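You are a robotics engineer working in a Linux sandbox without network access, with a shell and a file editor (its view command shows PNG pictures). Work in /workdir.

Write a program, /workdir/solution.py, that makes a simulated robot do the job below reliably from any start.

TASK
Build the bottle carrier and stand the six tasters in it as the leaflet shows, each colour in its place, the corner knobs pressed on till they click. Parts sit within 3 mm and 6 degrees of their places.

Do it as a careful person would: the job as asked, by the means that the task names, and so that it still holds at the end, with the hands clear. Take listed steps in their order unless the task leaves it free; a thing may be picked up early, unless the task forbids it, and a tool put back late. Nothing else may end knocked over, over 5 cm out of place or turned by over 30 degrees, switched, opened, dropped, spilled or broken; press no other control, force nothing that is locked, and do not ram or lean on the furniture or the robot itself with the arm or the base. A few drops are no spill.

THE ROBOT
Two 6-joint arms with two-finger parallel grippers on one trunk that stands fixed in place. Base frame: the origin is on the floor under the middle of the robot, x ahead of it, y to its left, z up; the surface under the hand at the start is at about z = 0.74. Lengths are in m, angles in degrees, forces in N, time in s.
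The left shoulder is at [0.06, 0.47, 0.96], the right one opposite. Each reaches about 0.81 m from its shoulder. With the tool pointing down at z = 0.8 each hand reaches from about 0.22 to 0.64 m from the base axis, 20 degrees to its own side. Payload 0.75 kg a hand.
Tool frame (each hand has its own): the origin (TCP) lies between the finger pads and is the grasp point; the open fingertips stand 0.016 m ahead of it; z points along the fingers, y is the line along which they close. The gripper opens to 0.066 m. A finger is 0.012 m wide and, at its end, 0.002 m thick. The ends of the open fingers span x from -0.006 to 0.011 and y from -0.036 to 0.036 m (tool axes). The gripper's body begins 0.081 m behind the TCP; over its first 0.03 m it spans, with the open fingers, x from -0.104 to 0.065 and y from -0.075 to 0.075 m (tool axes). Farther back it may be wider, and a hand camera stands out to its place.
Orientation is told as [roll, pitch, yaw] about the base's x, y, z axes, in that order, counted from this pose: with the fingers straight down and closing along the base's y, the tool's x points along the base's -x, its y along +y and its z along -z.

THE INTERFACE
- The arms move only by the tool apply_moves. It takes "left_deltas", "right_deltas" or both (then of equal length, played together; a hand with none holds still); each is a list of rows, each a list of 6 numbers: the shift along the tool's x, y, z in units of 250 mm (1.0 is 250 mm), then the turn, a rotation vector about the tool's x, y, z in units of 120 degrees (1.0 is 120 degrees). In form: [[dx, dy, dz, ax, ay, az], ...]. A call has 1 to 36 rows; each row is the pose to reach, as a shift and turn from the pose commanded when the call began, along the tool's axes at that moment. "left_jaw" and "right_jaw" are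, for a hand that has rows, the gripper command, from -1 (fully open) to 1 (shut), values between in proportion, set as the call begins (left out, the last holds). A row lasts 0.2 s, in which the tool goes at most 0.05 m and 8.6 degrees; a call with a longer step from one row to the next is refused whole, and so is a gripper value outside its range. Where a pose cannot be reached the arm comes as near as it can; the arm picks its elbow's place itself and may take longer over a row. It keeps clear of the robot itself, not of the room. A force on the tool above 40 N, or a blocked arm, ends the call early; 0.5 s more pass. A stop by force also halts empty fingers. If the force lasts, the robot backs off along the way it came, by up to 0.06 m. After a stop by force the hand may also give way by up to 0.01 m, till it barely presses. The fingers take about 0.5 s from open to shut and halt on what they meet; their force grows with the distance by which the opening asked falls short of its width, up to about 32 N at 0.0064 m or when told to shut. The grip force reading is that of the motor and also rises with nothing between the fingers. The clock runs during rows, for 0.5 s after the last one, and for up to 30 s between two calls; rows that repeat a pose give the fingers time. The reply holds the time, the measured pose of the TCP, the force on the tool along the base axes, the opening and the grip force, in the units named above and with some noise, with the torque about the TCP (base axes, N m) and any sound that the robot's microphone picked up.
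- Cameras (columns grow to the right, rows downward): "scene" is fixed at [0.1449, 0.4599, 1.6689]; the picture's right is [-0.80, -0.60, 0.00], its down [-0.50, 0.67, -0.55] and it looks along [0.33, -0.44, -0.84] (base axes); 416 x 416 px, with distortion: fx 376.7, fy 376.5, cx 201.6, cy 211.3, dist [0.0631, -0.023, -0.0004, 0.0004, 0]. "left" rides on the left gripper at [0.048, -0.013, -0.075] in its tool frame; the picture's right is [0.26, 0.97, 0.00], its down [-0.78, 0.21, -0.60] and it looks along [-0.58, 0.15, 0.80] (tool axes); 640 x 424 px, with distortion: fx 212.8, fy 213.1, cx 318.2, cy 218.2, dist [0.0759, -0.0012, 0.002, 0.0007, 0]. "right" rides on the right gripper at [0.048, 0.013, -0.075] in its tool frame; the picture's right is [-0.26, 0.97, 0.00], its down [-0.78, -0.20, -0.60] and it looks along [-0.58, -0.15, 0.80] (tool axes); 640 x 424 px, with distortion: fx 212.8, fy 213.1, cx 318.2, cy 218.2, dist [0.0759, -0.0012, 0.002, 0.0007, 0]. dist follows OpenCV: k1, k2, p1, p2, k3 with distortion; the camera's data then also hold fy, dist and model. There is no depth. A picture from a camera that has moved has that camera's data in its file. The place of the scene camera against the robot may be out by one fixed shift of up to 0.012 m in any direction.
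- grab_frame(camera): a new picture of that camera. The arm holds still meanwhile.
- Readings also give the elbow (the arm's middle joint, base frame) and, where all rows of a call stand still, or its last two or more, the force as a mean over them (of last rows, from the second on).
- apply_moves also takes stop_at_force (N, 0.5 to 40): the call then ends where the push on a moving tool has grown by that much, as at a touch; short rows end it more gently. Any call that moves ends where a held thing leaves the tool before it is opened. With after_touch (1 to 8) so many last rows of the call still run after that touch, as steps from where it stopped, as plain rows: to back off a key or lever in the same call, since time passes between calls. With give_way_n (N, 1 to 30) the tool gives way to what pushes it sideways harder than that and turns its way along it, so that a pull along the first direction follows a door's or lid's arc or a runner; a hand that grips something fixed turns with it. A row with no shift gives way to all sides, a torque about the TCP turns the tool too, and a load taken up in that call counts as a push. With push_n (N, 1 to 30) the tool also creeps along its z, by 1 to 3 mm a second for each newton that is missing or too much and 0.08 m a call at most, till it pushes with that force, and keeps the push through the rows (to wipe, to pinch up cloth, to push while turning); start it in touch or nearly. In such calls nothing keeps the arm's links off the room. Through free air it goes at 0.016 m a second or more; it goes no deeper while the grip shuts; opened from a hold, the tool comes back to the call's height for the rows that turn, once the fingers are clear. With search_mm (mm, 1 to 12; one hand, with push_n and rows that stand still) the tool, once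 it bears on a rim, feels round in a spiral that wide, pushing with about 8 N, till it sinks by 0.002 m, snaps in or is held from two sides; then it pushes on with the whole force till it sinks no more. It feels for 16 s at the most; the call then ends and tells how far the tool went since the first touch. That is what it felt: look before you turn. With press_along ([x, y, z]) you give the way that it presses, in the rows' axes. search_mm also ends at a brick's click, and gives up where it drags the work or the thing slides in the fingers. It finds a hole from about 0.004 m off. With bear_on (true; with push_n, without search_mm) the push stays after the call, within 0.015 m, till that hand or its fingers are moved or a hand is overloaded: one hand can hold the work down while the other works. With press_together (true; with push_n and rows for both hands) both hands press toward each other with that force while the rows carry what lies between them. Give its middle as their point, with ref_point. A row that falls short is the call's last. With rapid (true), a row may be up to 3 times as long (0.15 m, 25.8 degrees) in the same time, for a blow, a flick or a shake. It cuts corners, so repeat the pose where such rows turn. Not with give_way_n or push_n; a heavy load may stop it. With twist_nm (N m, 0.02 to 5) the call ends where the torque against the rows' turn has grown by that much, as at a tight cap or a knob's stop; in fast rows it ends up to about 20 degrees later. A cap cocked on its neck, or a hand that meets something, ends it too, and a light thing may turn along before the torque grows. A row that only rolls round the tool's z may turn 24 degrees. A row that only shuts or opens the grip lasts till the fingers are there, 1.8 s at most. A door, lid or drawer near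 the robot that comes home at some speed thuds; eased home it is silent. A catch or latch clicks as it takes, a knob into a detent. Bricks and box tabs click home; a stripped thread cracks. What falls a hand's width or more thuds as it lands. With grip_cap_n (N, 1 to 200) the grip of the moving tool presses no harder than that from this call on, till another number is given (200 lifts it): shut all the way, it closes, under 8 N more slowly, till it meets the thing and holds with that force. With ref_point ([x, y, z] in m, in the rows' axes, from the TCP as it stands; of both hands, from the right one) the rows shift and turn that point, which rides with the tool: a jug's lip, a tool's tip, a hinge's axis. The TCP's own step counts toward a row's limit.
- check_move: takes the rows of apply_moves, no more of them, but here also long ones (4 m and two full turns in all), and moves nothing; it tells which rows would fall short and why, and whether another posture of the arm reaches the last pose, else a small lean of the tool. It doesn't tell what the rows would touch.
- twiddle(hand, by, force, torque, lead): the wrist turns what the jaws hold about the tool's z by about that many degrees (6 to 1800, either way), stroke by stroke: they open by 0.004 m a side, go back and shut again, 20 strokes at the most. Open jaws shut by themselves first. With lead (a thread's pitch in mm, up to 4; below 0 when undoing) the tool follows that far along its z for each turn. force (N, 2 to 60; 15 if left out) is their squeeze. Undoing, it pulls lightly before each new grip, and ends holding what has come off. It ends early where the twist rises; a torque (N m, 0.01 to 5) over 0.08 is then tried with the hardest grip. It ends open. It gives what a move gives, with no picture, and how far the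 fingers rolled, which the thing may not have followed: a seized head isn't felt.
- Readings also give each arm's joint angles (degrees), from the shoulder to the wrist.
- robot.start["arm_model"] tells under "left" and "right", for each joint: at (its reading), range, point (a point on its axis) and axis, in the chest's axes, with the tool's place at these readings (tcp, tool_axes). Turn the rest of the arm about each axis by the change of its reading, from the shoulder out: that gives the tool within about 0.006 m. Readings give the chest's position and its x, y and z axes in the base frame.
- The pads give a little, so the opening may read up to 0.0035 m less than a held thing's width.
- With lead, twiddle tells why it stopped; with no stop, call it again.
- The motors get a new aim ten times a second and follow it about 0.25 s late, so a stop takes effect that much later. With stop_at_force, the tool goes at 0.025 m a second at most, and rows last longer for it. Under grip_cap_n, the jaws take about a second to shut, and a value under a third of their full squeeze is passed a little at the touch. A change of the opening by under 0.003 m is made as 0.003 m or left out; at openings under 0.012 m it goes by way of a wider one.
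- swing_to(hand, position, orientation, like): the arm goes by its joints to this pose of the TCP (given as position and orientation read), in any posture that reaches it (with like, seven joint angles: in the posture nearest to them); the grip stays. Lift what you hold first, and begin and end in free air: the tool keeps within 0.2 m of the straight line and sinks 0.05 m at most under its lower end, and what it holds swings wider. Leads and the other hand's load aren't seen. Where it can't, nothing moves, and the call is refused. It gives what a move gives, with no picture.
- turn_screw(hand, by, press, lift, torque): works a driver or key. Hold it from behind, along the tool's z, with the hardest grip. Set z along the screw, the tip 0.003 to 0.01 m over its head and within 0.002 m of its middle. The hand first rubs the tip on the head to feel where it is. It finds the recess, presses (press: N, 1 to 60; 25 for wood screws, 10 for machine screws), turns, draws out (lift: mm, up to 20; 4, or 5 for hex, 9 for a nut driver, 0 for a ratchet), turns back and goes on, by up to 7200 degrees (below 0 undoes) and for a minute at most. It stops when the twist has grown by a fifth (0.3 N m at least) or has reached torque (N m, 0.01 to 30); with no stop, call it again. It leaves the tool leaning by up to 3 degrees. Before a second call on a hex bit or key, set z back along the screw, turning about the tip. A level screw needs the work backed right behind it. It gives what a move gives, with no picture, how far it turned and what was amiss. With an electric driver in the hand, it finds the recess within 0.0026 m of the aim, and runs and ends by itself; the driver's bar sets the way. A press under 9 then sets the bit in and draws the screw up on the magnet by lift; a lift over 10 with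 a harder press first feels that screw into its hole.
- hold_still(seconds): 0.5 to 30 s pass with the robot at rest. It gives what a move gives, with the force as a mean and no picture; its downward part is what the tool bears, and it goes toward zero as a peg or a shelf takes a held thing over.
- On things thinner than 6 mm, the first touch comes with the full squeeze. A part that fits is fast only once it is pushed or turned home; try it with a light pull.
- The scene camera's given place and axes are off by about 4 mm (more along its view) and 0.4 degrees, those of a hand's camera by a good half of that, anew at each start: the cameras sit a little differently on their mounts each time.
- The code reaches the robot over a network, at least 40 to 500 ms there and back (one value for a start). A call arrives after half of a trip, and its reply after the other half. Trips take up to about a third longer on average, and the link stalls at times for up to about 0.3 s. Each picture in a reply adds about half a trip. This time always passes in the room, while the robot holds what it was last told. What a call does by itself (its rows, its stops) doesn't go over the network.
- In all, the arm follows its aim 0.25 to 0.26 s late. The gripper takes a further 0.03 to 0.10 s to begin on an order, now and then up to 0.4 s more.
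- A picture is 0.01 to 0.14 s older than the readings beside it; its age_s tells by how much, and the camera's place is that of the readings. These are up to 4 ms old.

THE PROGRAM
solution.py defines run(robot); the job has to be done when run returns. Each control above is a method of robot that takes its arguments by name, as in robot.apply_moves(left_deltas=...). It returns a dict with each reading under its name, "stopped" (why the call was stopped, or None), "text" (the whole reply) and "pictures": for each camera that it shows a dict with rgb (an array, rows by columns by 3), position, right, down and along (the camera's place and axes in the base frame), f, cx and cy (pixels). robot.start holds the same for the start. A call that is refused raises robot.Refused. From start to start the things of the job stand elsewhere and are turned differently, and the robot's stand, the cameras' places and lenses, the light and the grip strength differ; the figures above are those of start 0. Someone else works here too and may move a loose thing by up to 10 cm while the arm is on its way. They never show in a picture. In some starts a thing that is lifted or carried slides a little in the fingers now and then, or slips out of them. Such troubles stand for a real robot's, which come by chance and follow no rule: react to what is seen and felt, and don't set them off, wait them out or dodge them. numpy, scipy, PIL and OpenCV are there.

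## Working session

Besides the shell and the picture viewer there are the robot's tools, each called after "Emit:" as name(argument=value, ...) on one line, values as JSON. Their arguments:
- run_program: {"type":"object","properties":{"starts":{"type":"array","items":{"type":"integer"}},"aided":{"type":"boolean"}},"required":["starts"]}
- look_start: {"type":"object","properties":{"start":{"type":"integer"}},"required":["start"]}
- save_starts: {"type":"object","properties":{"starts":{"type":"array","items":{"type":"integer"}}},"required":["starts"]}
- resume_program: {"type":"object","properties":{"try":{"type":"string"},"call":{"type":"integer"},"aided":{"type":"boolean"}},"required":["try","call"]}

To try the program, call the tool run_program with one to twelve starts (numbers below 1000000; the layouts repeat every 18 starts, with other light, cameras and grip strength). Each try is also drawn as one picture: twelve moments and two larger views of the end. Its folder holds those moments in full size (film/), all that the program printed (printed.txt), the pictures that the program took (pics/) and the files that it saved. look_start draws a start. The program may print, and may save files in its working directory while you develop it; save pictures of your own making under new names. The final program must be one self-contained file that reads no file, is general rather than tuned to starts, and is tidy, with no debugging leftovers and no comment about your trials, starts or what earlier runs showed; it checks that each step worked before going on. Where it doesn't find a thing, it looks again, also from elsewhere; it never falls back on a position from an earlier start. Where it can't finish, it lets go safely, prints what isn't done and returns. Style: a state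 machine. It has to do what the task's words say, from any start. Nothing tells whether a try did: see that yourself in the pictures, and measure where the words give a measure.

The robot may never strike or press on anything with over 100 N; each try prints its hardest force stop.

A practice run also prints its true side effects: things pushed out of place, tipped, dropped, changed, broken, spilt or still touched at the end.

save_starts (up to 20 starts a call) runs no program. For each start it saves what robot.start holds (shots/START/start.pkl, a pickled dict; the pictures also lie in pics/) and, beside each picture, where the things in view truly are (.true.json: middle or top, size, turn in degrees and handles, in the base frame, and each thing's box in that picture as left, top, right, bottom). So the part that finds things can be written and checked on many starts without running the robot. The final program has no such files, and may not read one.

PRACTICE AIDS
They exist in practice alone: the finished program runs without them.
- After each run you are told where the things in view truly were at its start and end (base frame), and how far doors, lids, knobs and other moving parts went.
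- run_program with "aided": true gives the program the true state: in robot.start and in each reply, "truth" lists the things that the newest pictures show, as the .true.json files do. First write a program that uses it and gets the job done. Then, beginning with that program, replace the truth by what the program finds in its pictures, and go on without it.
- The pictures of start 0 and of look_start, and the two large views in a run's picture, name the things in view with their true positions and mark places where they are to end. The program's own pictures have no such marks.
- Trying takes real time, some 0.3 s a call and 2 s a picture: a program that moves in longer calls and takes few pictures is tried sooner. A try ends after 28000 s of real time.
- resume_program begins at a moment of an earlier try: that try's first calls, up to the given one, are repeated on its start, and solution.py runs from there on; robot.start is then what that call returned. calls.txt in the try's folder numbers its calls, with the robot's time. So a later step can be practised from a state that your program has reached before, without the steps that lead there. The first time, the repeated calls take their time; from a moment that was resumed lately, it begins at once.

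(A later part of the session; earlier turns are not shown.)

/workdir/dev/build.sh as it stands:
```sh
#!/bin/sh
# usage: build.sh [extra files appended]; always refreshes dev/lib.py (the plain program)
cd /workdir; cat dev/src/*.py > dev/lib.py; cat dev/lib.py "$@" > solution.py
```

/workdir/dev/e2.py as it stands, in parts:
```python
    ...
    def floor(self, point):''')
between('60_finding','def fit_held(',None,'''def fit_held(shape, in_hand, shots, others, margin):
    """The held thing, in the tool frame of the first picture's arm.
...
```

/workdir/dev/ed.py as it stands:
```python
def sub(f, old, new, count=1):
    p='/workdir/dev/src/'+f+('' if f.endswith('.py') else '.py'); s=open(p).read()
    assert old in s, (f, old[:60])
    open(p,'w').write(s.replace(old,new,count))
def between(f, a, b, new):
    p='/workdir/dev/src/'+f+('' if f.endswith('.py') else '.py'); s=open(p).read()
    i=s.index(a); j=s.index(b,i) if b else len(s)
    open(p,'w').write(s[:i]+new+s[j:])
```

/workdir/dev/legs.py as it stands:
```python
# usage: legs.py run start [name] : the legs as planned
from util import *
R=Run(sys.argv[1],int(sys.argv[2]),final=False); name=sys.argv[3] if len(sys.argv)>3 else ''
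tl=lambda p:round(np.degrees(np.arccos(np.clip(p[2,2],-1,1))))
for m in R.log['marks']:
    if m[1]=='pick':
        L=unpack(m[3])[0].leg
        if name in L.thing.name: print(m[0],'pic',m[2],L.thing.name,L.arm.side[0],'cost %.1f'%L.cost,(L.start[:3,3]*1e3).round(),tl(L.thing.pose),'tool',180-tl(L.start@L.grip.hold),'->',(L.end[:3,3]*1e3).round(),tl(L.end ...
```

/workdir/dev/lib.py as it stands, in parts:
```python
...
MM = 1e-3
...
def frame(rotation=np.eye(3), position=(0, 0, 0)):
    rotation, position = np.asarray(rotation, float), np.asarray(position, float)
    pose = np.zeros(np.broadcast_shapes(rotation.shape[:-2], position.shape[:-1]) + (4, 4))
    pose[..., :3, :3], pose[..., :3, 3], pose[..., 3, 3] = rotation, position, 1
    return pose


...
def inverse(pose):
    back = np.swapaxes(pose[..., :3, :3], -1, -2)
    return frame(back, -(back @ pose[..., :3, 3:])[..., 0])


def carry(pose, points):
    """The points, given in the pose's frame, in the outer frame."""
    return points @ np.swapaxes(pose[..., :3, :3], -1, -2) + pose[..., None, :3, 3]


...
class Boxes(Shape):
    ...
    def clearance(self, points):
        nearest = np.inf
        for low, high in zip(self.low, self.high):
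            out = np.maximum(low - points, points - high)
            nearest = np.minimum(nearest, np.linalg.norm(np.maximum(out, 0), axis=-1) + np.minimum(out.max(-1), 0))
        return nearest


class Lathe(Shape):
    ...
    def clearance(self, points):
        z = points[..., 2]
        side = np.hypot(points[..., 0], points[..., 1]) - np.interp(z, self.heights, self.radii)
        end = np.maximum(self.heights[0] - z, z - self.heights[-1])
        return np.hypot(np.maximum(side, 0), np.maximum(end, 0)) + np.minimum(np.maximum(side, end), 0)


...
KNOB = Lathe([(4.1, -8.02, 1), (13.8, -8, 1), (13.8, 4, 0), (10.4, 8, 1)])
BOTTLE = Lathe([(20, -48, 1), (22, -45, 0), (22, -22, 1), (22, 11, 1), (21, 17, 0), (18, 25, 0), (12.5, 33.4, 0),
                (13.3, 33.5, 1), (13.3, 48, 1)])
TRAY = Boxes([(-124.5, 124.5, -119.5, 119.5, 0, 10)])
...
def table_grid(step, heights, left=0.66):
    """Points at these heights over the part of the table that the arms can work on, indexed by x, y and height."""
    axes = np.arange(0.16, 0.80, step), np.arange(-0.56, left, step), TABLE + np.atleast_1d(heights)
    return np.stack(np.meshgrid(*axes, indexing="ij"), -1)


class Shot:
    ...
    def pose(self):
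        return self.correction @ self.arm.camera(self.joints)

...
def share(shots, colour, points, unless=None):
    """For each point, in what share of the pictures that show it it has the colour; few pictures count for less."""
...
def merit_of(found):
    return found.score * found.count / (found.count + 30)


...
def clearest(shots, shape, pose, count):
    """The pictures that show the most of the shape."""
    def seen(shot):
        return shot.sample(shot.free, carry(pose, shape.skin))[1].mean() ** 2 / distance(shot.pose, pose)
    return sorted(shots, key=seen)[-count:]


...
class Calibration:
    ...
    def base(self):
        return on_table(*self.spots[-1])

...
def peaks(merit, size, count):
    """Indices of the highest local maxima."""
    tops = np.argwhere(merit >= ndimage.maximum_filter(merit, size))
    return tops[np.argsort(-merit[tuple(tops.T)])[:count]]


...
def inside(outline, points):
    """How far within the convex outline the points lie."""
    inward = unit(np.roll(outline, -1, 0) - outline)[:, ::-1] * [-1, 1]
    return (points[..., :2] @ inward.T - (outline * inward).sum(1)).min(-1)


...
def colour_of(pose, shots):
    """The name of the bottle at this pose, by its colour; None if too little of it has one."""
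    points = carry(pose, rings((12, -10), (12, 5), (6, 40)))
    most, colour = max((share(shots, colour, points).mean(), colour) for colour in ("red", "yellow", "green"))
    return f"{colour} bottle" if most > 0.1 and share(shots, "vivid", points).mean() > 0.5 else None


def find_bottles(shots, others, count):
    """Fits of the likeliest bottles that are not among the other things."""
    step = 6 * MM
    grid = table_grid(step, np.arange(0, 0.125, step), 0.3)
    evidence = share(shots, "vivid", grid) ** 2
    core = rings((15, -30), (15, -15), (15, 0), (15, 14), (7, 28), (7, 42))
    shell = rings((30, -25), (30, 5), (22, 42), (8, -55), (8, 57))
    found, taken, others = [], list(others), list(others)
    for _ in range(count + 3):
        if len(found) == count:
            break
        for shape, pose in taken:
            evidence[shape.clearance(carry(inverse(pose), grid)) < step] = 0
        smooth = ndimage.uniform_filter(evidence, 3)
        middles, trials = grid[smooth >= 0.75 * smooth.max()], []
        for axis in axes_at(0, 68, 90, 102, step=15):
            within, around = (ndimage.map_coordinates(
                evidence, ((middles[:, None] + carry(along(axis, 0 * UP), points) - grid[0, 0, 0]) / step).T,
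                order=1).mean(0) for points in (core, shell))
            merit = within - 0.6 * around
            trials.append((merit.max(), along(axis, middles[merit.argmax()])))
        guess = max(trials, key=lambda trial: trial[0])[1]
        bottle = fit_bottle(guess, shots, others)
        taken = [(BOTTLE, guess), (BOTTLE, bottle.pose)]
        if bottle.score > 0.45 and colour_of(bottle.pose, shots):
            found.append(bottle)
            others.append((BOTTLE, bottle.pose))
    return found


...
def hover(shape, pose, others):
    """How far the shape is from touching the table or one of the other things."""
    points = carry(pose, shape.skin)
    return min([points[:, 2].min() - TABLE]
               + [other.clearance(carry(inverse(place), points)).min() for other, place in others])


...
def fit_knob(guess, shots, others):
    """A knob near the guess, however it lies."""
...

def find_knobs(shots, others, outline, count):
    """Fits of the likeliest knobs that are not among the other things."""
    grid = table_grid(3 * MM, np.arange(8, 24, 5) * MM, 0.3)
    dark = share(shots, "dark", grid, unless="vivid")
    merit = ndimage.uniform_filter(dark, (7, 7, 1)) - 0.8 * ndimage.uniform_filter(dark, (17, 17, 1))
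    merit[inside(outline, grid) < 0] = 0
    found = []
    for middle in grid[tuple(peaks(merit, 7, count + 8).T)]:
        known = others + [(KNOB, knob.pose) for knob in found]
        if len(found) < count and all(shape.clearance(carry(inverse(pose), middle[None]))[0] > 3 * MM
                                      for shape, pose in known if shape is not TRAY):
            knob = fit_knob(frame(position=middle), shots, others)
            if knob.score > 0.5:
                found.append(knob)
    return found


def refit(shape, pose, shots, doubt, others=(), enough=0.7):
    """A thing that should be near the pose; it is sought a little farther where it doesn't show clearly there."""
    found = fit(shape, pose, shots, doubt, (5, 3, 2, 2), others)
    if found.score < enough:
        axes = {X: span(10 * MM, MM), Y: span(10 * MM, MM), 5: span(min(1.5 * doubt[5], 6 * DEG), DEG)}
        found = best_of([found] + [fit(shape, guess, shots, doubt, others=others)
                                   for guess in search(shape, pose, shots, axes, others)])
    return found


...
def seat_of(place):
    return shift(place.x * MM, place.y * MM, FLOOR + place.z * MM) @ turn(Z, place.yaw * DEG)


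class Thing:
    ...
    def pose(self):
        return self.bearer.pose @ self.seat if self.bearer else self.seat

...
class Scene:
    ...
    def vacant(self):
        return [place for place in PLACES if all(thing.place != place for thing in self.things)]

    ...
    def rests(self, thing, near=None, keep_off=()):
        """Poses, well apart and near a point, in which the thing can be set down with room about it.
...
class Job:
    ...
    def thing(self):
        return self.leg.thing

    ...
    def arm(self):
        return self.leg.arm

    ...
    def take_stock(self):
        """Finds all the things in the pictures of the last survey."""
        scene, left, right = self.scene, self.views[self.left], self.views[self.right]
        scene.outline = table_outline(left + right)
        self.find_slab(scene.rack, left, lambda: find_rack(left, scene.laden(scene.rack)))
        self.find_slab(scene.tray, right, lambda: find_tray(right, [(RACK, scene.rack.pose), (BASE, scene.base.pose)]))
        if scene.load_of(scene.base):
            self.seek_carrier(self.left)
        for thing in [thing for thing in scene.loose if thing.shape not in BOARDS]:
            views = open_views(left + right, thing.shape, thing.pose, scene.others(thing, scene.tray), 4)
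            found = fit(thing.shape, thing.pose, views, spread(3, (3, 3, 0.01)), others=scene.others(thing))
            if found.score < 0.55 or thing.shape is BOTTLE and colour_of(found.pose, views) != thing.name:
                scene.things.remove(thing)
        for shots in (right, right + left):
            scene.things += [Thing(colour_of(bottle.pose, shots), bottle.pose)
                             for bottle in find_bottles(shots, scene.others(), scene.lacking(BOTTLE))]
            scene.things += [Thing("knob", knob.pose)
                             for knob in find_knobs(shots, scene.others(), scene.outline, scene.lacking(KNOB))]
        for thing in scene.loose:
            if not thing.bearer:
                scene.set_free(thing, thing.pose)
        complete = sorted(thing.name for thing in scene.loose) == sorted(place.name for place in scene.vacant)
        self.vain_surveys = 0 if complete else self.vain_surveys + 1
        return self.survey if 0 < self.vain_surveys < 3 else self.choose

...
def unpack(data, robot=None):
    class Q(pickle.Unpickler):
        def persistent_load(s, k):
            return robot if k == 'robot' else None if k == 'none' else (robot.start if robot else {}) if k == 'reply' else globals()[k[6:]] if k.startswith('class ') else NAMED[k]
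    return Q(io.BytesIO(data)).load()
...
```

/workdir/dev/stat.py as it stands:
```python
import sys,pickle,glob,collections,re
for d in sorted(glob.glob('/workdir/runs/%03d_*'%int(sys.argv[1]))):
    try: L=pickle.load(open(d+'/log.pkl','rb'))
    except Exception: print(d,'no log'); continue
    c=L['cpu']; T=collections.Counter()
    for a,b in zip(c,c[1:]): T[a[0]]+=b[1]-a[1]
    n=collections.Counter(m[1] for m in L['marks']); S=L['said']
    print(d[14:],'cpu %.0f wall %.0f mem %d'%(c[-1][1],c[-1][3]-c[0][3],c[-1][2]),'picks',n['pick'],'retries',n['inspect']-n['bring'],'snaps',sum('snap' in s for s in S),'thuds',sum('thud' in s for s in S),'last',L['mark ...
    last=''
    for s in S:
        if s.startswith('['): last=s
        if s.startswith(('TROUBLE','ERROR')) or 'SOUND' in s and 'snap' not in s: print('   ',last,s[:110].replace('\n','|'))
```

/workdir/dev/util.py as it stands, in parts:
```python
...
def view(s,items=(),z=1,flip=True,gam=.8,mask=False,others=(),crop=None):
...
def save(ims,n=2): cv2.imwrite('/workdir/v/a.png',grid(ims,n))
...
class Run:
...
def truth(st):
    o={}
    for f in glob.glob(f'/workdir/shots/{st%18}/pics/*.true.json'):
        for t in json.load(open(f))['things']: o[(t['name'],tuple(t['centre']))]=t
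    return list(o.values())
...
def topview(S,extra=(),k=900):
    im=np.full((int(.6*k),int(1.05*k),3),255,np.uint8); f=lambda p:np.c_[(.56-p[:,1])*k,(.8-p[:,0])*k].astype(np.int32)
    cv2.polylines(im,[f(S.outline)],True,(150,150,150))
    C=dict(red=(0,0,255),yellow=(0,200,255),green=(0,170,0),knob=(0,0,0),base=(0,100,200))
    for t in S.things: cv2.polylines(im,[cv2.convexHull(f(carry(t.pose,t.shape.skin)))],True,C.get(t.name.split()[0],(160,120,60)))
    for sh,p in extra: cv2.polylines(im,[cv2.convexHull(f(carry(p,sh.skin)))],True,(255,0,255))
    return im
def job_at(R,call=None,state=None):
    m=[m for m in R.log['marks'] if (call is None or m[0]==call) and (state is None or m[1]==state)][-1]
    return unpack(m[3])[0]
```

```bash
cd /workdir/dev; export OMP_NUM_THREADS=1; python judge.py 44; python stat.py 44; python legs.py 44 50 knob; cat > t_tmp.py <<'EOF'
from util import *
R=Run(44,50,final=False)
J=job_at(R,None,'choose'); S=J.scene
for t in S.loose: print(t.name,(t.pose[:3,3]*1e3).round(),round(np.degrees(np.arccos(np.clip(t.pose[2,2],-1,1)))))
print(S.vacant[0],[ (S.base.pose@seat_of(p))[:3,3].round(3) for p in S.vacant if p.step==7], J.left.errors[6:9],J.right.errors[6:9])
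K=[t for t in S.loose if t.shape is KNOB][0]
cv2.imwrite('/workdir/v/a.png',topview(S,[(KNOB,p) for p in S.rests(K)]))
EOF
python t_tmp.py
```

```text
044_start44 15 []
044_start49 15 []
044_start50 15 [('berry ta', [-123.0, -36.9, -39.8], 0, 90), ('ginger t', [-402.4, -107.3, -13.8], 0, 0), ('lime tas', [-80.9, -417.3, -39.8], 0, 90), ('lime tas', [-166.3, -152.4, -3.8], 0, 0)]
044_start51 15 []
044_start53 15 []
side slat 16 mean [0.6 0.3 0.2 0.8 0.1 0. ] max [1.6 0.8 0.2 1.6 1.  0. ]
long divider 4 mean [0.3 0.1 0.2 0.5 0.  0. ] max [1.3 0.4 0.2 1.4 0.  0. ]
short divider 8 mean [0.4 0.5 0.2 0.7 1.2 0.1] max [1.1 0.8 0.2 1.4 3.  1. ]
end board 8 mean [0.4 0.5 0.2 0.8 0.1 0. ] max [1.  1.4 0.2 1.7 1.  0. ]
bottle 24 mean [0.9 0.7 0.2 1.2 0.  0. ] max [1.7 1.5 0.2 2.1 0.  0. ]
044_start44 cpu 385 wall 1537 mem 578 picks 28 retries 5 snaps 4 thuds 0 last finish 
    [668 pick knob l pic208] TROUBLE pick the knob isn't where it was
044_start49 cpu 414 wall 1652 mem 596 picks 28 retries 0 snaps 4 thuds 0 last finish 
    [837 set_down yellow bottle r pic249] TROUBLE set_down the right arm didn't get there: stopped in row 5 (right hand): the held thing left the tool; 
    [1026 bring red bottle r pic303] TROUBLE bring the right arm didn't get there: stopped in row 5 (right hand): the held thing left the tool; the
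044_start50 cpu 322 wall 1169 mem 566 picks 12 retries 1 snaps 3 thuds 0 last recover 
    [559 choose knob r pic180] TROUBLE choose there is no way to bring a knob to its place
    [608 choose knob r pic199] TROUBLE choose there is no way to bring a knob to its place
    [656 choose knob r pic218] TROUBLE choose there is no way to bring a knob to its place
    [704 choose knob r pic237] TROUBLE choose there is no way to bring a knob to its place
    [752 choose knob r pic256] TROUBLE choose there is no way to bring a knob to its place
    [800 choose knob r pic275] TROUBLE choose there is no way to bring a knob to its place
044_start51 cpu 223 wall 1058 mem 551 picks 21 retries 1 snaps 4 thuds 0 last finish 
044_start53 cpu 361 wall 1456 mem 564 picks 24 retries 4 snaps 4 thuds 0 last finish 
440 pic 154 knob r cost 2.5 [ 444. -375.  758.] 2 tool 0 -> [374. -54. 822.] 0 tool 0 PLACE
476 pic 162 knob r cost 2.5 [ 549. -243.  758.] 1 tool 0 -> [274.   0. 822.] 0 tool 0 PLACE
522 pic 172 knob r cost 5.6 [ 480. -265.  758.] 2 tool 32 -> [353. 147. 821.] 0 tool 32 PLACE
green bottle [ 418. -230.  798.] 0
yellow bottle [ 538. -342.  799.] 0
green bottle [ 693. -279.  762.] 90
red bottle [ 289. -114.  762.] 92
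red bottle [ 276. -207.  762.] 91
yellow bottle [ 292. -372.  788.] 0
knob [732. -14. 754.] 90
Place(step=7, name='knob', x=-83.5, y=57, z=68.5, yaw=0) [array([0.45, 0.09, 0.82])] [ 0.  0. -0.] [-0. -0.  0.]
```

View /workdir/v/a.png

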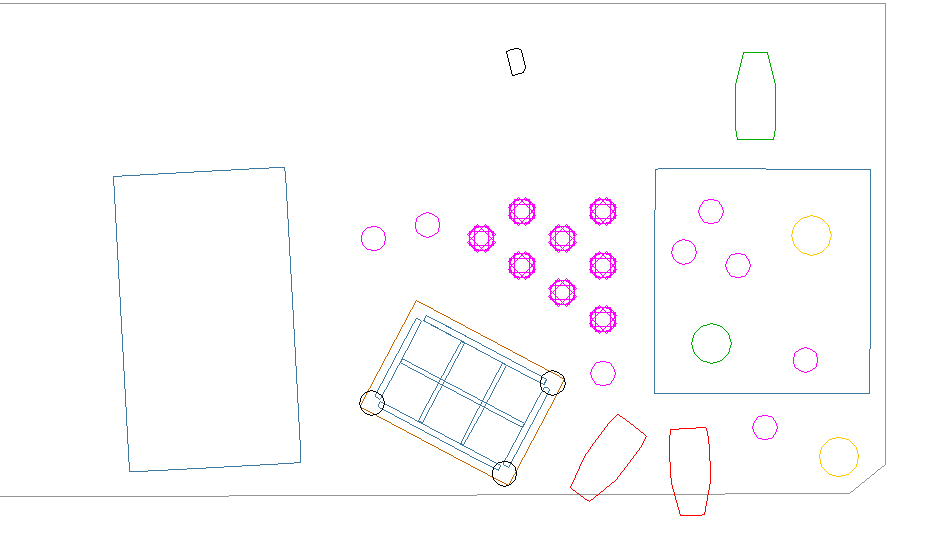

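View /workdir/runs/044_start50/film.png

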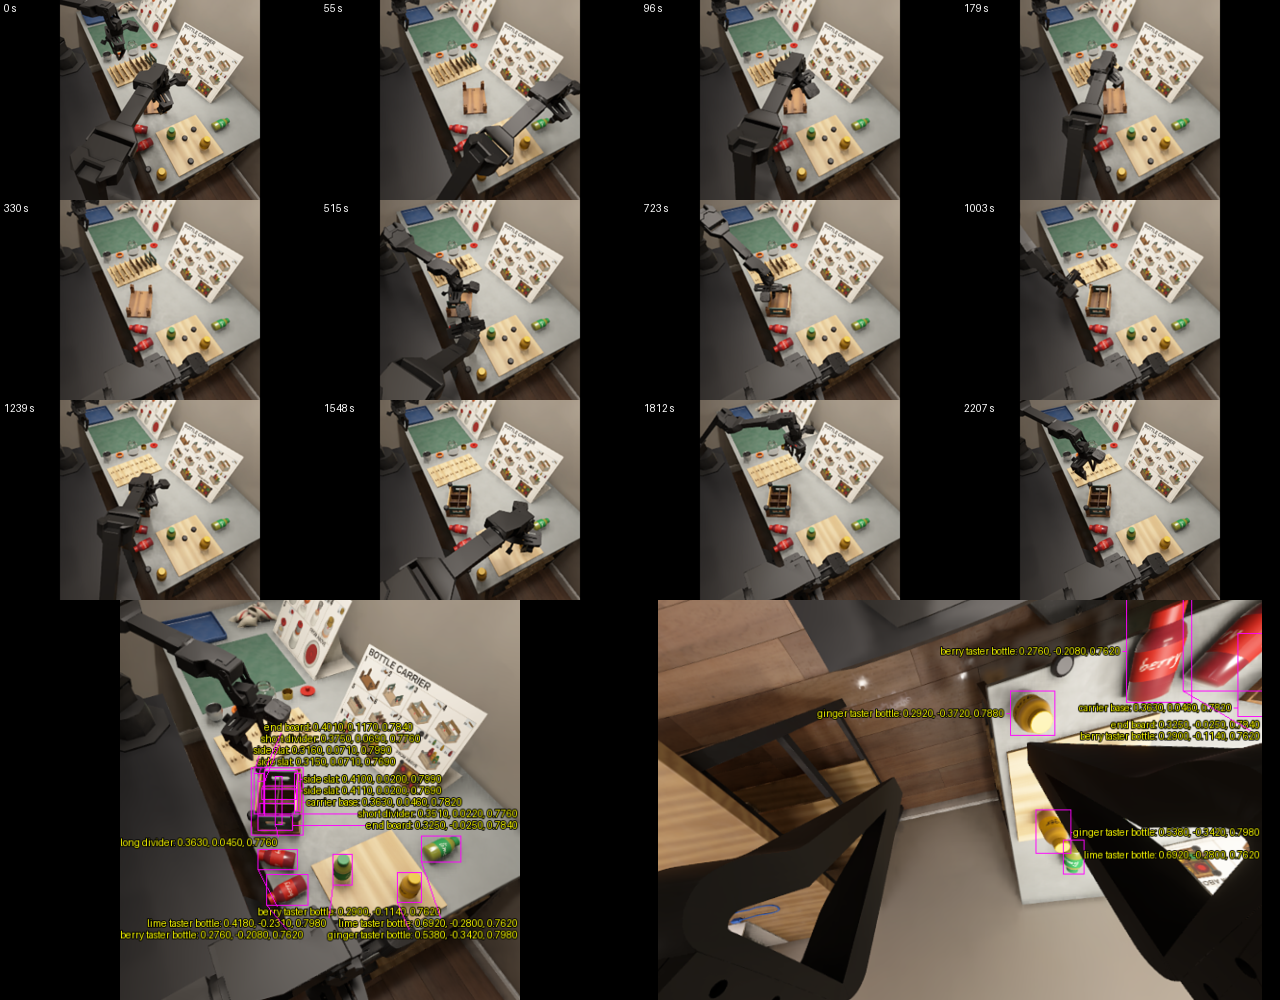

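```bash
cd /workdir/dev; export OMP_NUM_THREADS=1; cat > t_kn.py <<'EOF'
from util import *
def survey_of(n,st):
    R=Run(n,st,final=False); ms=R.log['marks']; i=[k for k,m in enumerate(ms) if m[1]=='choose'][0]
    J=unpack(ms[i][3])[0]; j=max(k for k in range(i) if ms[k][1]=='survey')
    sh=[]
    for k in range(ms[j][2],ms[i][2]):
        s=R[k]; s.arm=copy(s.arm); s.arm.errors=(J.left if s.arm.side=='left' else J.right).errors; sh.append(s)
    return R,J,[s for s in sh if s.arm.side=='left'],[s for s in sh if s.arm.side=='right']
if __name__=='__main__':
  for a in sys.argv[1:]:
    n,st=map(int,a.split('/')); R,J,left,shots=survey_of(n,st); S=J.scene; t0=time.time()
    others=[(t.shape,t.pose) for t in S.things if t.shape is not KNOB]
    grid = table_grid(3 * MM, np.arange(8, 24, 5) * MM, 0.3)
    dark = share(shots, "dark", grid, unless="vivid")
    merit = ndimage.uniform_filter(dark, (7, 7, 1)) - 0.8 * ndimage.uniform_filter(dark, (17, 17, 1))
    merit[inside(S.outline, grid) < 0] = 0
    out=[]; known=list(others)
    for ix in peaks(merit,7,14):
        m=grid[tuple(ix)]
        if all(shape.clearance(carry(inverse(pose), m[None]))[0] > 3 * MM for shape, pose in known if shape is not TRAY):
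            k=fit_knob(frame(position=m),shots,others)
            if k.score>.5: known.append((KNOB,k.pose))
            if k.score>.42: out.append('(%d,%d m%.2f s%.2f n%d)'%(*k.pose[:2,3]*1e3,merit[tuple(ix)],k.score,k.count))
    print(a,st%18,round(time.time()-t0),*out,flush=True)
EOF
ls ../runs | grep "^0\(39\|4[0134]\)" | sed 's/_start/\//; s/^0//' | grep -v "43/4[49]" > /tmp/l.txt; (python t_kn.py $(sed -n '1~2p' /tmp/l.txt) > /tmp/a.txt 2>&1 &); python t_kn.py $(sed -n '2~2p' /tmp/l.txt); sleep 20; cat /tmp/a.txt
```

```text
39/33 15 16 (607,-276 m0.63 s0.93 n534) (375,-423 m0.63 s0.90 n507) (526,-435 m0.63 s0.90 n518) (281,-348 m0.58 s0.93 n433) (700,-110 m0.46 s0.56 n499) (688,-207 m0.44 s0.57 n521) (563,277 m0.42 s0.68 n239) (682,-279 m0.38 s0.60 n428)
39/35 17 16 (408,-138 m0.67 s0.96 n464) (407,-78 m0.66 s0.85 n508) (361,-156 m0.62 s0.91 n438) (614,-215 m0.59 s0.87 n501) (248,314 m0.43 s0.48 n131) (713,-20 m0.39 s0.52 n486) (728,76 m0.38 s0.48 n516)
40/41 5 14 (607,-210 m0.64 s0.95 n474) (540,-247 m0.62 s0.95 n533) (353,-311 m0.61 s0.95 n533) (404,-333 m0.60 s0.94 n527) (747,-123 m0.44 s0.67 n476) (748,-20 m0.41 s0.69 n443) (749,-191 m0.38 s0.56 n416)
40/48 12 14 (646,-34 m0.67 s0.88 n549) (643,-137 m0.66 s0.89 n517) (426,-304 m0.64 s0.85 n456) (536,-231 m0.63 s0.90 n500) (804,177 m0.40 s0.46 n385) (780,84 m0.39 s0.56 n392) (751,14 m0.35 s0.54 n470)
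40/56 2 16 (419,-336 m0.69 s0.85 n520) (325,-280 m0.63 s0.78 n487) (300,-209 m0.60 s0.89 n481) (325,-341 m0.60 s0.76 n486) (674,-16 m0.46 s0.49 n464) (679,-121 m0.43 s0.53 n505) (247,221 m0.39 s0.73 n79) (688,-185 m0.34 s0.49 n465)
41/46 10 16 (502,-147 m0.69 s0.83 n487) (368,-364 m0.65 s0.91 n502) (609,-320 m0.64 s0.90 n456) (331,-198 m0.52 s0.90 n445) (740,-58 m0.44 s0.60 n412) (722,38 m0.41 s0.69 n414) (741,-127 m0.39 s0.55 n458) (611,-270 m0.39 s0.51 n248)
41/66 12 14 (643,-137 m0.68 s0.95 n532) (646,-35 m0.66 s0.92 n548) (536,-231 m0.65 s0.94 n533) (425,-305 m0.64 s0.88 n510) (697,-308 m0.43 s0.46 n300) (777,80 m0.41 s0.55 n423) (803,179 m0.38 s0.72 n254)
43/19 1 16 (388,-297 m0.64 s0.93 n536) (321,-191 m0.63 s0.79 n509) (624,-263 m0.60 s0.90 n526) (423,-233 m0.59 s0.95 n477) (729,-49 m0.41 s0.60 n469) (696,-149 m0.39 s0.56 n386) (732,49 m0.33 s0.52 n439)
43/57 3 17 (385,-254 m0.64 s0.95 n518) (606,-256 m0.61 s0.88 n500) (294,-246 m0.59 s0.96 n400) (355,-127 m0.56 s0.90 n397) (733,45 m0.43 s0.55 n393) (266,230 m0.40 s0.74 n51) (738,-25 m0.39 s0.46 n404) (711,143 m0.38 s0.51 n466) (252,193 m0.37 s0.61 n96)
44/49 13 16 (490,-257 m0.65 s0.89 n501) (395,-256 m0.62 s0.89 n526) (443,-53 m0.61 s0.89 n516) (316,-126 m0.55 s0.83 n479) (655,-71 m0.48 s0.52 n211) (683,-39 m0.40 s0.67 n61) (632,-29 m0.37 s0.44 n152)
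44/51 15 14 (375,-423 m0.62 s0.93 n456) (526,-434 m0.61 s0.94 n520) (607,-276 m0.61 s0.98 n533) (282,-347 m0.56 s0.91 n433) (688,-206 m0.44 s0.65 n533) (710,-110 m0.44 s0.62 n529)
39/32 14 13 (444,-374 m0.69 s0.97 n524) (548,-242 m0.66 s0.93 n524) (480,-264 m0.64 s0.97 n510) (251,-317 m0.43 s0.95 n372) (738,-10 m0.42 s0.62 n497) (739,-81 m0.42 s0.73 n457) (703,81 m0.39 s0.63 n454)
39/34 16 12 (398,-294 m0.67 s0.88 n528) (317,-307 m0.66 s0.76 n380) (343,-215 m0.62 s0.86 n488) (283,-223 m0.55 s0.88 n391) (665,0 m0.47 s0.47 n417) (663,-104 m0.42 s0.54 n459)
39/39 3 13 (385,-255 m0.65 s0.92 n484) (606,-257 m0.62 s0.82 n528) (355,-127 m0.60 s0.91 n397) (294,-247 m0.55 s0.92 n312) (737,47 m0.42 s0.52 n414) (738,-26 m0.37 s0.49 n431) (710,138 m0.35 s0.56 n444)
40/43 7 14 (407,-141 m0.66 s0.89 n488) (573,-179 m0.65 s0.95 n408) (677,-347 m0.64 s0.92 n512) (437,-190 m0.62 s0.96 n526) (754,42 m0.44 s0.65 n412) (739,-57 m0.44 s0.55 n507) (725,-128 m0.40 s0.61 n468)
40/54 0 14 (567,-307 m0.63 s0.90 n526) (326,-309 m0.61 s0.87 n507) (308,-229 m0.57 s0.97 n423) (320,-375 m0.56 s0.88 n437) (711,-5 m0.42 s0.64 n443) (713,94 m0.37 s0.64 n428) (701,-78 m0.36 s0.67 n409)
41/45 9 16 (414,-103 m0.67 s0.95 n511) (429,-164 m0.60 s0.95 n510) (365,-10 m0.58 s0.87 n424) (351,-68 m0.54 s0.92 n417) (767,39 m0.43 s0.65 n429) (765,-27 m0.39 s0.65 n467) (768,141 m0.34 s0.62 n509)
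41/61 7 15 (573,-179 m0.67 s0.94 n523) (407,-141 m0.66 s0.85 n489) (677,-347 m0.64 s0.89 n512) (436,-190 m0.63 s0.96 n528) (755,43 m0.44 s0.66 n443) (748,-55 m0.43 s0.48 n475) (619,203 m0.41 s0.82 n50) (731,-130 m0.38 s0.52 n498)
41/70 16 14 (397,-294 m0.67 s0.93 n528) (316,-307 m0.65 s0.83 n384) (342,-215 m0.61 s0.91 n463) (283,-223 m0.55 s0.84 n402) (667,-1 m0.48 s0.59 n440) (659,-99 m0.41 s0.53 n516) (607,-304 m0.37 s0.51 n293)
43/40 4 14 (438,-182 m0.67 s0.94 n525) (326,-142 m0.60 s0.80 n451) (550,-270 m0.59 s0.92 n519) (300,-195 m0.55 s0.84 n445) (726,-230 m0.46 s0.80 n390) (714,-64 m0.46 s0.64 n439) (608,-275 m0.42 s0.44 n294)
44/44 8 16 (614,-180 m0.70 s0.86 n479) (612,-126 m0.69 s0.84 n471) (355,-111 m0.63 s0.84 n511) (301,-165 m0.54 s0.90 n477) (400,-35 m0.47 s0.43 n223) (408,-106 m0.43 s0.46 n283) (705,0 m0.40 s0.63 n431) (717,99 m0.40 s0.66 n254)
44/50 14 14 (444,-374 m0.67 s0.95 n478) (548,-242 m0.64 s0.96 n500) (480,-264 m0.63 s0.95 n481) (732,-10 m0.43 s0.63 n480) (731,-86 m0.42 s0.72 n436) (251,-317 m0.41 s0.91 n348) (714,82 m0.37 s0.78 n331)
44/53 17 18 (408,-138 m0.68 s0.96 n465) (361,-156 m0.65 s0.94 n465) (407,-78 m0.65 s0.85 n512) (613,-215 m0.57 s0.92 n492) (293,-229 m0.43 s0.61 n176) (714,-19 m0.42 s0.56 n469) (252,291 m0.42 s0.57 n30) (620,-302 m0.42 s0.55 n298) (722,77 m0.40 s0.62 n421)
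```

```bash
cd /workdir/dev; export OMP_NUM_THREADS=1; cat > e_tmp.py <<'EOF'
from ed import *
between('60_finding', 'def find_knobs(', 'def refit(', '''def find_knobs(shots, others, outline, count):
    """Fits of the likeliest knobs that are not among the other things; those drawn on the leaflet fit less well."""
    grid = table_grid(3 * MM, np.arange(8, 24, 5) * MM, 0.3)
    dark = share(shots, "dark", grid, unless="vivid")
    blob = ndimage.uniform_filter(dark, (7, 7, 1)) - 0.8 * ndimage.uniform_filter(dark, (17, 17, 1))
    blob[inside(outline, grid) < -5 * MM] = 0
    found, known = [], [(shape, pose) for shape, pose in others if shape is not TRAY]
    for index in map(tuple, peaks(blob, 7, count + 12)):
        if sum(merit > 1 for merit, _ in found) == count:
            break
        if all(shape.clearance(carry(inverse(pose), grid[index][None]))[0] > 3 * MM for shape, pose in known):
            knob = fit_knob(frame(position=grid[index]), shots, others)
            merit = merit_of(knob) + blob[index] / 2
            if merit > 0.85:
                found.append((merit, knob))
                known.append((KNOB, knob.pose))
    return [knob for _, knob in sorted(found, key=lambda pair: -pair[0])[:count]]


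''')
sub('80_job', '''            if found.score < 0.55 or thing.shape is BOTTLE and colour_of(found.pose, views) != thing.name:
                scene.things.remove(thing)
''', '''            if not (found.score > 0.72 if thing.shape is KNOB else
                    found.score > 0.55 and colour_of(found.pose, views) == thing.name):
                scene.things.remove(thing)
''')
EOF
python e_tmp.py; ./build.sh; cat hook.py >> lib.py
cat > t_bo.py <<'EOF'
from t_kn import *
for a in sys.argv[1:]:
    n,st=map(int,a.split('/')); R,J,left,shots=survey_of(n,st); S=J.scene; t0=time.time()
    others=[(t.shape,t.pose) for t in S.things if t.shape not in(KNOB,BOTTLE)]
    B=find_bottles(shots,others,8); T=[t for t in truth(st) if 'bottle' in t['name']]
    f=lambda b:min(np.linalg.norm(b.pose[:3,3]-t['centre']) for t in T)*1e3
    K=find_knobs(shots,others+[(BOTTLE,b.pose) for b in B[:6]],S.outline,4)
    print(a,st%18,round(time.time()-t0),*['%.2f/%d'%(b.score,f(b))+('' if f(b)<20 else '(%d,%d,%d n%d)'%(*b.pose[:3,3]*1e3,b.count)) for b in B],'|',*['%d,%d'%tuple(k.pose[:2,3]*1e3) for k in K],flush=True)
EOF
(python t_bo.py $(sed -n '1~2p' /tmp/l.txt) > /tmp/a.txt 2>&1 &); python t_bo.py $(sed -n '2~2p' /tmp/l.txt); sleep 25; cat /tmp/a.txt
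```

```text
39/33 15 22 0.84/4 0.84/3 0.82/4 0.79/5 0.72/2 0.82/3 0.45/438(561,256,851 n966) 0.47/186(695,-218,753 n1865) | 607,-276 281,-348 526,-435 375,-423
39/35 17 22 0.79/8 0.83/9 0.65/10 0.79/10 0.71/6 0.74/7 | 408,-138 361,-156 407,-78 614,-215
40/41 5 19 0.85/11 0.85/11 0.81/11 0.81/11 0.85/12 0.81/11 0.58/220(764,12,787 n1686) 0.69/142(766,-165,781 n1794) | 540,-247 353,-311 404,-333 606,-210
40/48 12 21 0.81/8 0.76/10 0.78/7 0.74/6 0.70/9 0.73/8 0.56/14 | 643,-137 646,-34 536,-231 426,-304
40/56 2 21 0.71/4 0.74/121(508,-382,797 n1644) 0.71/5 0.70/6 0.70/3 0.70/3 | 419,-336 300,-209 325,-280 325,-341
41/46 10 21 0.75/8 0.80/10 0.77/8 0.73/7 0.82/8 0.75/6 | 368,-364 609,-320 502,-147 331,-198
41/66 12 18 0.81/9 0.86/8 0.76/8 0.78/6 0.80/10 0.82/6 0.54/27(735,-297,770 n488) 0.55/29(699,-295,811 n1154) | 643,-137 536,-231 646,-35 425,-305
43/19 1 22 0.83/4 0.81/6 0.79/5 0.71/3 0.79/7 0.69/4 0.47/77(724,-98,797 n1545) | 388,-297 423,-233 624,-263 321,-191
43/57 3 21 0.83/1 0.81/2 0.79/2 0.80/2 0.72/4 0.63/3 0.58/179(735,25,781 n1625) | 385,-254 294,-246 606,-256 355,-127
44/49 13 23 0.77/9 0.72/9 0.69/7 0.77/11 0.75/12 0.52/23(285,-188,810 n995) | 490,-257 395,-256 443,-53 316,-126
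44/51 15 19 0.84/3 0.85/4 0.85/4 0.81/4 0.83/3 0.72/2 0.51/295(712,-72,804 n1639) 0.54/182(693,-219,761 n1849) | 607,-276 526,-434 375,-423 282,-347
39/32 14 24 0.83/0 0.85/0 0.81/1 0.79/2 0.90/2 0.77/1 0.58/388(726,105,793 n1132) 0.58/40(281,-405,765 n419) | 444,-374 480,-264 548,-242 251,-317
39/34 16 21 0.75/7 0.68/6 0.67/6 0.66/6 0.59/7 0.62/8 | 398,-294 343,-215 283,-223 317,-307
39/39 3 21 0.79/2 0.76/2 0.77/2 0.77/2 0.56/6 0.58/3 | 385,-255 355,-127 294,-247 606,-257
40/43 7 20 0.85/2 0.79/3 0.82/2 0.83/3 0.86/2 0.83/2 0.59/342(767,61,791 n1643) 0.51/214(748,-70,750 n1826) | 437,-190 573,-179 677,-347 407,-141
40/54 0 21 0.82/5 0.85/5 0.84/4 0.80/5 0.78/3 0.81/4 0.54/240(719,-20,753 n1942) | 308,-229 567,-307 326,-309 320,-375
41/45 9 22 0.86/3 0.81/4 0.83/4 0.72/4 0.83/4 0.73/3 | 414,-103 429,-164 351,-68 365,-10
41/61 7 20 0.83/3 0.77/3 0.81/3 0.77/4 0.84/3 0.82/3 0.56/346(771,64,789 n1392) 0.47/215(749,-69,750 n1843) | 573,-179 436,-190 677,-347 407,-141
41/70 16 22 0.78/7 0.84/8 0.75/7 0.78/7 0.76/8 0.71/8 0.46/238(678,13,802 n1554) | 397,-294 342,-215 316,-307 283,-223
43/40 4 19 0.81/1 0.77/1 0.78/0 0.82/0 0.80/0 0.80/1 0.47/157(715,-24,802 n1768) 0.59/104(748,-219,755 n1644) | 438,-182 550,-270 300,-195 326,-142
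44/44 8 22 0.80/4 0.73/4 0.79/4 0.70/5 0.79/5 0.66/4 0.56/7 | 614,-180 612,-126 301,-165 355,-111
44/50 14 28 0.87/0 0.82/0 0.91/1 0.77/2 0.75/1 0.77/1 0.66/384(710,102,797 n1104) 0.88/1 | 444,-374 548,-242 480,-264 251,-317
```

```bash
cd /workdir/dev; export OMP_NUM_THREADS=1; python legs.py 44 49 bottle; grep -B7 -A8 "TROUBLE" ../runs/044_start49/said.txt | cut -c1-130 | grep -v "survey\|recover"; echo; python legs.py 44 44 | tail -22; grep -B14 -A10 "TROUBLE" ../runs/044_start44/said.txt | cut -c1-130
```

```text
636 pic 197 red bottle r cost 3.2 [ 306. -254.  788.] 0 tool 16 -> [316.  79. 801.] 0 tool 16 PLACE
673 pic 206 yellow bottle r cost 4.0 [ 287. -188.  788.] 0 tool 16 -> [367.  86. 802.] 0 tool 16 PLACE
707 pic 215 green bottle r cost 5.5 [519. -47. 798.] 1 tool 32 -> [420.  93. 802.] 0 tool 32 PLACE
747 pic 228 green bottle l cost 2.5 [421.  91. 802.] 0 tool 0 -> [420.  93. 802.] 0 tool 0 PLACE
767 pic 233 green bottle r cost 2.5 [ 477. -147.  798.] 0 tool 0 -> [323.  27. 802.] 0 tool 0 PLACE
803 pic 242 green bottle l cost 2.5 [324.  28. 803.] 2 tool 0 -> [323.  26. 803.] 0 tool 0 PLACE
824 pic 247 yellow bottle r cost 12.2 [ 667. -225.  762.] 90 tool 21 -> [ 400. -140.  772.] 90 tool 21 
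890 pic 268 yellow bottle r cost 12.3 [ 677. -249.  763.] 97 tool 23 -> [ 400. -140.  772.] 90 tool 30 
913 pic 274 yellow bottle r cost 8.6 [ 403. -139.  772.] 91 tool 43 -> [370. -95. 798.] 0 tool 48 
937 pic 280 yellow bottle r cost 2.7 [373. -94. 798.] 1 tool 8 -> [375.  35. 802.] 0 tool 8 PLACE
972 pic 289 red bottle r cost 15.7 [644. -55. 780.] 63 tool 49 -> [370. -95. 772.] 90 tool 21 
994 pic 295 red bottle r cost 9.0 [373. -94. 773.] 89 tool 41 -> [370. -95. 798.] 0 tool 48 
1018 pic 301 red bottle r cost 3.2 [373. -93. 798.] 1 tool 16 -> [427.  41. 802.] 0 tool 16 PLACE
1078 pic 322 red bottle r cost 3.2 [ 372. -106.  798.] 0 tool 16 -> [427.  42. 803.] 0 tool 16 PLACE
  seated 0.58 [-0.8  1.4  0.1  0.  -0.   0. ]
[824 choose green bottle l pic247]
[824 pick yellow bottle r pic247]
  find_again pic247 0.66 235 [ 1.8 -0.2 -1.5 -0.2  0.6  0. ]
  find_again pic248 0.58 240 [-0.3 -0.  -0.1  0.2  0.   0. ]
  find_again pic248 0.63 473 [ 0.2  0.   0.  -0.1 -0.2  0. ]
[837 set_down yellow bottle r pic249]
TROUBLE set_down the right arm didn't get there: stopped in row 5 (right hand): the held thing left the tool; the commanded pose i
[885 take_stock yellow bottle r pic266]
[890 choose yellow bottle r pic268]
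[890 pick yellow bottle r pic268]
  find_again pic268 0.61 237 [ 1.9 -0.1 -1.7 -0.2 -3.  -0. ]
  find_again pic269 0.64 240 [ 0.2  0.4  0.6 -0.5 -0.5 -0. ]
  find_again pic269 0.60 478 [-0.1 -0.1 -0.3  0.1 -0.5 -0. ]
--
  find_again pic300 0.67 828 [-2.1  2.2  0.4  0.3  0.5  0. ]
[1018 choose red bottle r pic301]
[1018 pick red bottle r pic301]
  find_again pic301 0.85 145 [ 0.2  1.5 -2.4  0.8 -0.9 -0. ]
  find_again pic302 0.75 143 [ 0.7 -0.1  0.4  0.8  1.1 -0. ]
  find_again pic302 0.69 294 [ 0.2 -0.1  0.1 -1.  -2.   0. ]
[1026 bring red bottle r pic303]
TROUBLE bring the right arm didn't get there: stopped in row 5 (right hand): the held thing left the tool; the commanded pose is n
[1073 take_stock red bottle r pic320]
[1078 choose red bottle r pic322]
[1078 pick red bottle r pic322]
  find_again pic322 0.87 148 [ 0.8  1.3 -2.7  0.6 -0.7 -0. ]
  find_again pic323 0.64 127 [ 0.6 -0.1  1.9  0.3 -1.   0. ]
  find_again pic323 0.75 271 [-0.3 -0.1 -0.6 -0.3  0.5  0. ]

342 pic 120 slat l cost 2.5 [417. 300. 764.] 0 tool 0 -> [349. -13. 798.] 0 tool 0 PLACE
381 pic 132 long divider l cost 2.5 [453. 296. 772.] 0 tool 0 -> [345.  42. 775.] 0 tool 0 PLACE
413 pic 144 short divider l cost 3.4 [489. 292. 772.] 0 tool 0 -> [372.  43. 775.] 0 tool 0 PLACE
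448 pic 156 short divider l cost 3.4 [524. 289. 772.] 0 tool 0 -> [319.  40. 775.] 0 tool 0 PLACE
506 pic 172 knob r cost 2.5 [ 302. -166.  748.] 0 tool 0 -> [266. -21. 822.] 0 tool 0 PLACE
540 pic 180 knob r cost 3.9 [ 355. -111.  755.] 39 tool 15 -> [258.  92. 823.] 0 tool 24 PLACE
581 pic 188 knob r cost 9.6 [ 613. -126.  754.] 35 tool 22 -> [ 295. -230.  748.] 0 tool 56 
604 pic 194 knob r cost 2.7 [ 297. -227.  748.] 2 tool 8 -> [434.  -9. 822.] 0 tool 8 PLACE
644 pic 202 knob r cost 17.1 [ 614. -180.  754.] 33 tool 48 -> [ 310. -110.  754.] 30 tool 50 
668 pic 208 knob l cost 4.0 [ 317. -116.  748.] 2 tool 16 -> [423. 103. 822.] 0 tool 16 PLACE
721 pic 228 knob r cost 5.5 [ 313. -209.  748.] 0 tool 32 -> [423. 104. 822.] 0 tool 32 PLACE
847 pic 246 red bottle r cost 2.7 [ 450. -195.  796.] 0 tool 8 -> [290.  61. 803.] 0 tool 8 PLACE
885 pic 255 yellow bottle r cost 3.2 [ 332. -304.  788.] 0 tool 16 -> [344.  66. 803.] 0 tool 16 PLACE
922 pic 264 yellow bottle l cost 2.5 [344.  63. 801.] 0 tool 0 -> [344.  66. 802.] 0 tool 0 PLACE
944 pic 269 green bottle r cost 4.2 [ 582. -252.  796.] 0 tool 24 -> [396.  71. 801.] 0 tool 24 PLACE
993 pic 281 red bottle r cost 2.7 [ 480. -317.  796.] 0 tool 8 -> [400.  19. 802.] 0 tool 8 PLACE
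1037 pic 294 red bottle l cost 2.5 [403.  18. 802.] 0 tool 0 -> [401.  19. 802.] 0 tool 0 PLACE
1057 pic 299 green bottle r cost 8.4 [ 403. -259.  770.] 91 tool 43 -> [ 310. -110.  788.] 0 tool 48 
1078 pic 305 green bottle r cost 2.5 [ 311. -112.  788.] 1 tool 0 -> [296.  10. 802.] 0 tool 0 PLACE
1115 pic 314 yellow bottle r cost 12.1 [ 692. -331.  763.] 95 tool 25 -> [ 385. -155.  772.] 90 tool 30 
1140 pic 320 yellow bottle r cost 8.3 [ 388. -155.  770.] 90 tool 42 -> [ 310. -110.  788.] 0 tool 48 
1163 pic 326 yellow bottle r cost 2.5 [ 310. -110.  788.] 1 tool 0 -> [348.  14. 802.] 0 tool 0 PLACE
  SOUND heard: snap
  press 14.0 [-2.1, -1.2, 15.9] [-0.2 -0.2 -1.5]
  press -0.0 [3.0, 3.3, 0.7] [-0.2 -0.3 -1. ]
[638 check knob r pic200]
  seated 0.94 [-0.8 -0.2  1.3 -0.8  0.5  0. ]
[644 choose knob r pic202]
[644 pick knob r pic202]
  find_again pic202 0.68 47 [-2.9  1.3 -1.9 -0.3  0.8  0. ]
  find_again pic203 0.86 50 [ 2.9 -0.8 -0.9 -1.  -0.  -0. ]
  find_again pic203 0.88 98 [ 0.5 -0.3  0.1  0.4 -0.3  0. ]
[655 set_down knob r pic204]
  find_again pic207 0.96 265 [-0.  -0.  -0.  -0.1  1.1 -0. ]
[668 choose knob r pic208]
[668 pick knob l pic208]
TROUBLE pick the knob isn't where it was
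[673 recover knob l pic209]
[681 survey knob l pic209]
[716 take_stock knob l pic226]
[721 choose knob l pic228]
[721 pick knob r pic228]
  find_again pic228 1.00 78 [-0.4 -0.1 -1.   0.4  1.5 -0. ]
  find_again pic229 0.91 85 [0.3 0.3 0.  0.1 1.5 0. ]
  find_again pic229 0.93 161 [-0.  -0.2 -0.8  0.1 -0.1  0. ]
[733 bring knob r pic230]
[735 inspect knob r pic230]
```

```bash
cd /workdir/runs; for f in */said.txt; do awk -v f=${f%/*} '/^\[/{s=$0} /left the tool|left the fingers/{print f, s}' $f; done; ls -d */said.txt | wc -l; cd ../dev; cat > e_tmp.py <<'EOF'
from ed import *
sub('60_finding', '''        if bottle.score > 0.45 and colour_of(bottle.pose, shots):
''', '''        if bottle.score > 0.5 and colour_of(bottle.pose, shots) and abs(hover(BOTTLE, bottle.pose, others)) < 7 * MM:
''')
EOF
python e_tmp.py; ./build.sh; cat hook.py >> lib.py; export OMP_NUM_THREADS=1; (python t_bo.py $(sed -n '1~2p' /tmp/l.txt) > /tmp/a.txt 2>&1 &); python t_bo.py $(sed -n '2~2p' /tmp/l.txt) | cut -d'|' -f1; sleep 25; cut -d'|' -f1 /tmp/a.txt
```

```text
030_start1 [888 pick yellow bottle r pic253]
033_start18 [678 pick green bottle r pic205]
036_start22 [661 bring red bottle r pic189]
036_start22 [942 bring red bottle r pic269]
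038_start31 [859 set_down red bottle r pic275]
041_start61 [705 pick yellow bottle r pic230]
042_start66 [771 pick green bottle r pic63]
044_start49 [837 set_down yellow bottle r pic249]
044_start49 [1026 bring red bottle r pic303]
68
39/33 15 23 0.84/4 0.84/3 0.82/4 0.79/5 0.72/2 0.82/3 
39/35 17 21 0.79/8 0.83/9 0.65/10 0.79/10 0.71/6 0.74/7 
40/41 5 22 0.85/11 0.85/11 0.81/11 0.81/11 0.85/12 0.81/11 
40/48 12 21 0.81/8 0.76/10 0.78/7 0.74/6 0.70/9 0.73/8 
40/56 2 21 0.71/4 0.74/121(508,-382,797 n1644) 0.71/5 0.70/6 0.70/3 0.70/3 
41/46 10 21 0.75/8 0.80/10 0.77/8 0.73/7 0.82/8 0.75/6 
41/66 12 21 0.81/9 0.86/8 0.76/8 0.78/6 0.80/10 0.82/6 
43/19 1 22 0.83/4 0.81/6 0.79/5 0.71/3 0.79/7 0.69/4 
43/57 3 22 0.83/1 0.81/2 0.79/2 0.80/2 0.72/4 0.63/3 
44/49 13 23 0.77/9 0.72/9 0.69/7 0.77/11 0.75/12 
44/51 15 20 0.84/3 0.85/4 0.85/4 0.81/4 0.83/3 0.72/2 
39/32 14 23 0.83/0 0.85/0 0.81/1 0.79/2 0.90/2 0.77/1 
39/34 16 21 0.75/7 0.68/6 0.67/6 0.66/6 0.59/7 0.62/8 
39/39 3 22 0.79/2 0.76/2 0.77/2 0.77/2 0.56/6 0.58/3 
40/43 7 22 0.85/2 0.79/3 0.82/2 0.83/3 0.86/2 0.83/2 
40/54 0 21 0.82/5 0.85/5 0.84/4 0.80/5 0.78/3 0.81/4 
41/45 9 23 0.86/3 0.81/4 0.83/4 0.72/4 0.83/4 0.73/3 
41/61 7 21 0.83/3 0.77/3 0.81/3 0.77/4 0.84/3 0.82/3 
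41/70 16 22 0.78/7 0.84/8 0.75/7 0.78/7 0.76/8 0.71/8 
43/40 4 23 0.81/1 0.77/1 0.78/0 0.82/0 0.80/0 0.80/1 
44/44 8 22 0.80/4 0.73/4 0.79/4 0.70/5 0.79/5 0.66/4 
44/50 14 26 0.87/0 0.82/0 0.91/1 0.77/2 0.75/1 0.77/1 0.88/1 
```

```bash
cd /workdir/dev; export OMP_NUM_THREADS=1; cat > t_tmp.py <<'EOF'
from t_kn import *
import lib
R,J,left,shots=survey_of(44,49); S=J.scene
others=[(t.shape,t.pose) for t in S.things if t.shape not in(KNOB,BOTTLE)]
fb=lib.fit_bottle; G=[]
def g(guess,shots,others):
    r=fb(guess,shots,others); G.append((guess,r)); print((guess[:3,3]*1e3).round(),guess[:3,2],'->',(r.pose[:3,3]*1e3).round(),r.pose[:3,2],round(r.score,2),round(hover(BOTTLE,r.pose,others)*1e3)); return r
lib.fit_bottle=g
find_bottles(shots,others,6)
gs,r=[x for x in G if np.linalg.norm(x[1].pose[:2,3]-(.285,-.188))<.02][0]
save([view(s,[(BOTTLE,r.pose)],z=2,crop=(400,400)) for s in clearest(shots,BOTTLE,gs,7)],4)
EOF
python t_tmp.py
```

```text
[520. -50. 806.] [0. 0. 1.] -> [519. -47. 798.] [-0.01  0.01  1.  ] 0.77 0
[ 478. -146.  806.] [0. 0. 1.] -> [ 477. -147.  798.] [0. 0. 1.] 0.72 0
[ 310. -254.  794.] [0. 0. 1.] -> [ 306. -254.  789.] [-0.  0.  1.] 0.69 1
[640. -56. 788.] [0.93 0.   0.37] -> [644. -55. 781.] [0.89 0.04 0.45] 0.77 1
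[ 670. -224.  764.] [1. 0. 0.] -> [ 667. -225.  762.] [ 1.    0.08 -0.  ] 0.75 0
[ 280. -188.  794.] [0. 0. 1.] -> [ 286. -189.  811.] [-0.02 -0.01  1.  ] 0.52 22
[688. -20. 770.] [-0.25 -0.94 -0.21] -> [685. -27. 777.] [-0.26 -0.96 -0.12] 0.44 -11
[694. 142. 794.] [ 0.49  0.85 -0.21] -> [701. 150. 786.] [ 0.56  0.8  -0.23] 0.38 22
[658. -50. 740.] [-0.87  0.5   0.  ] -> [670. -53. 735.] [-0.96  0.23  0.16] 0.34 -32
```

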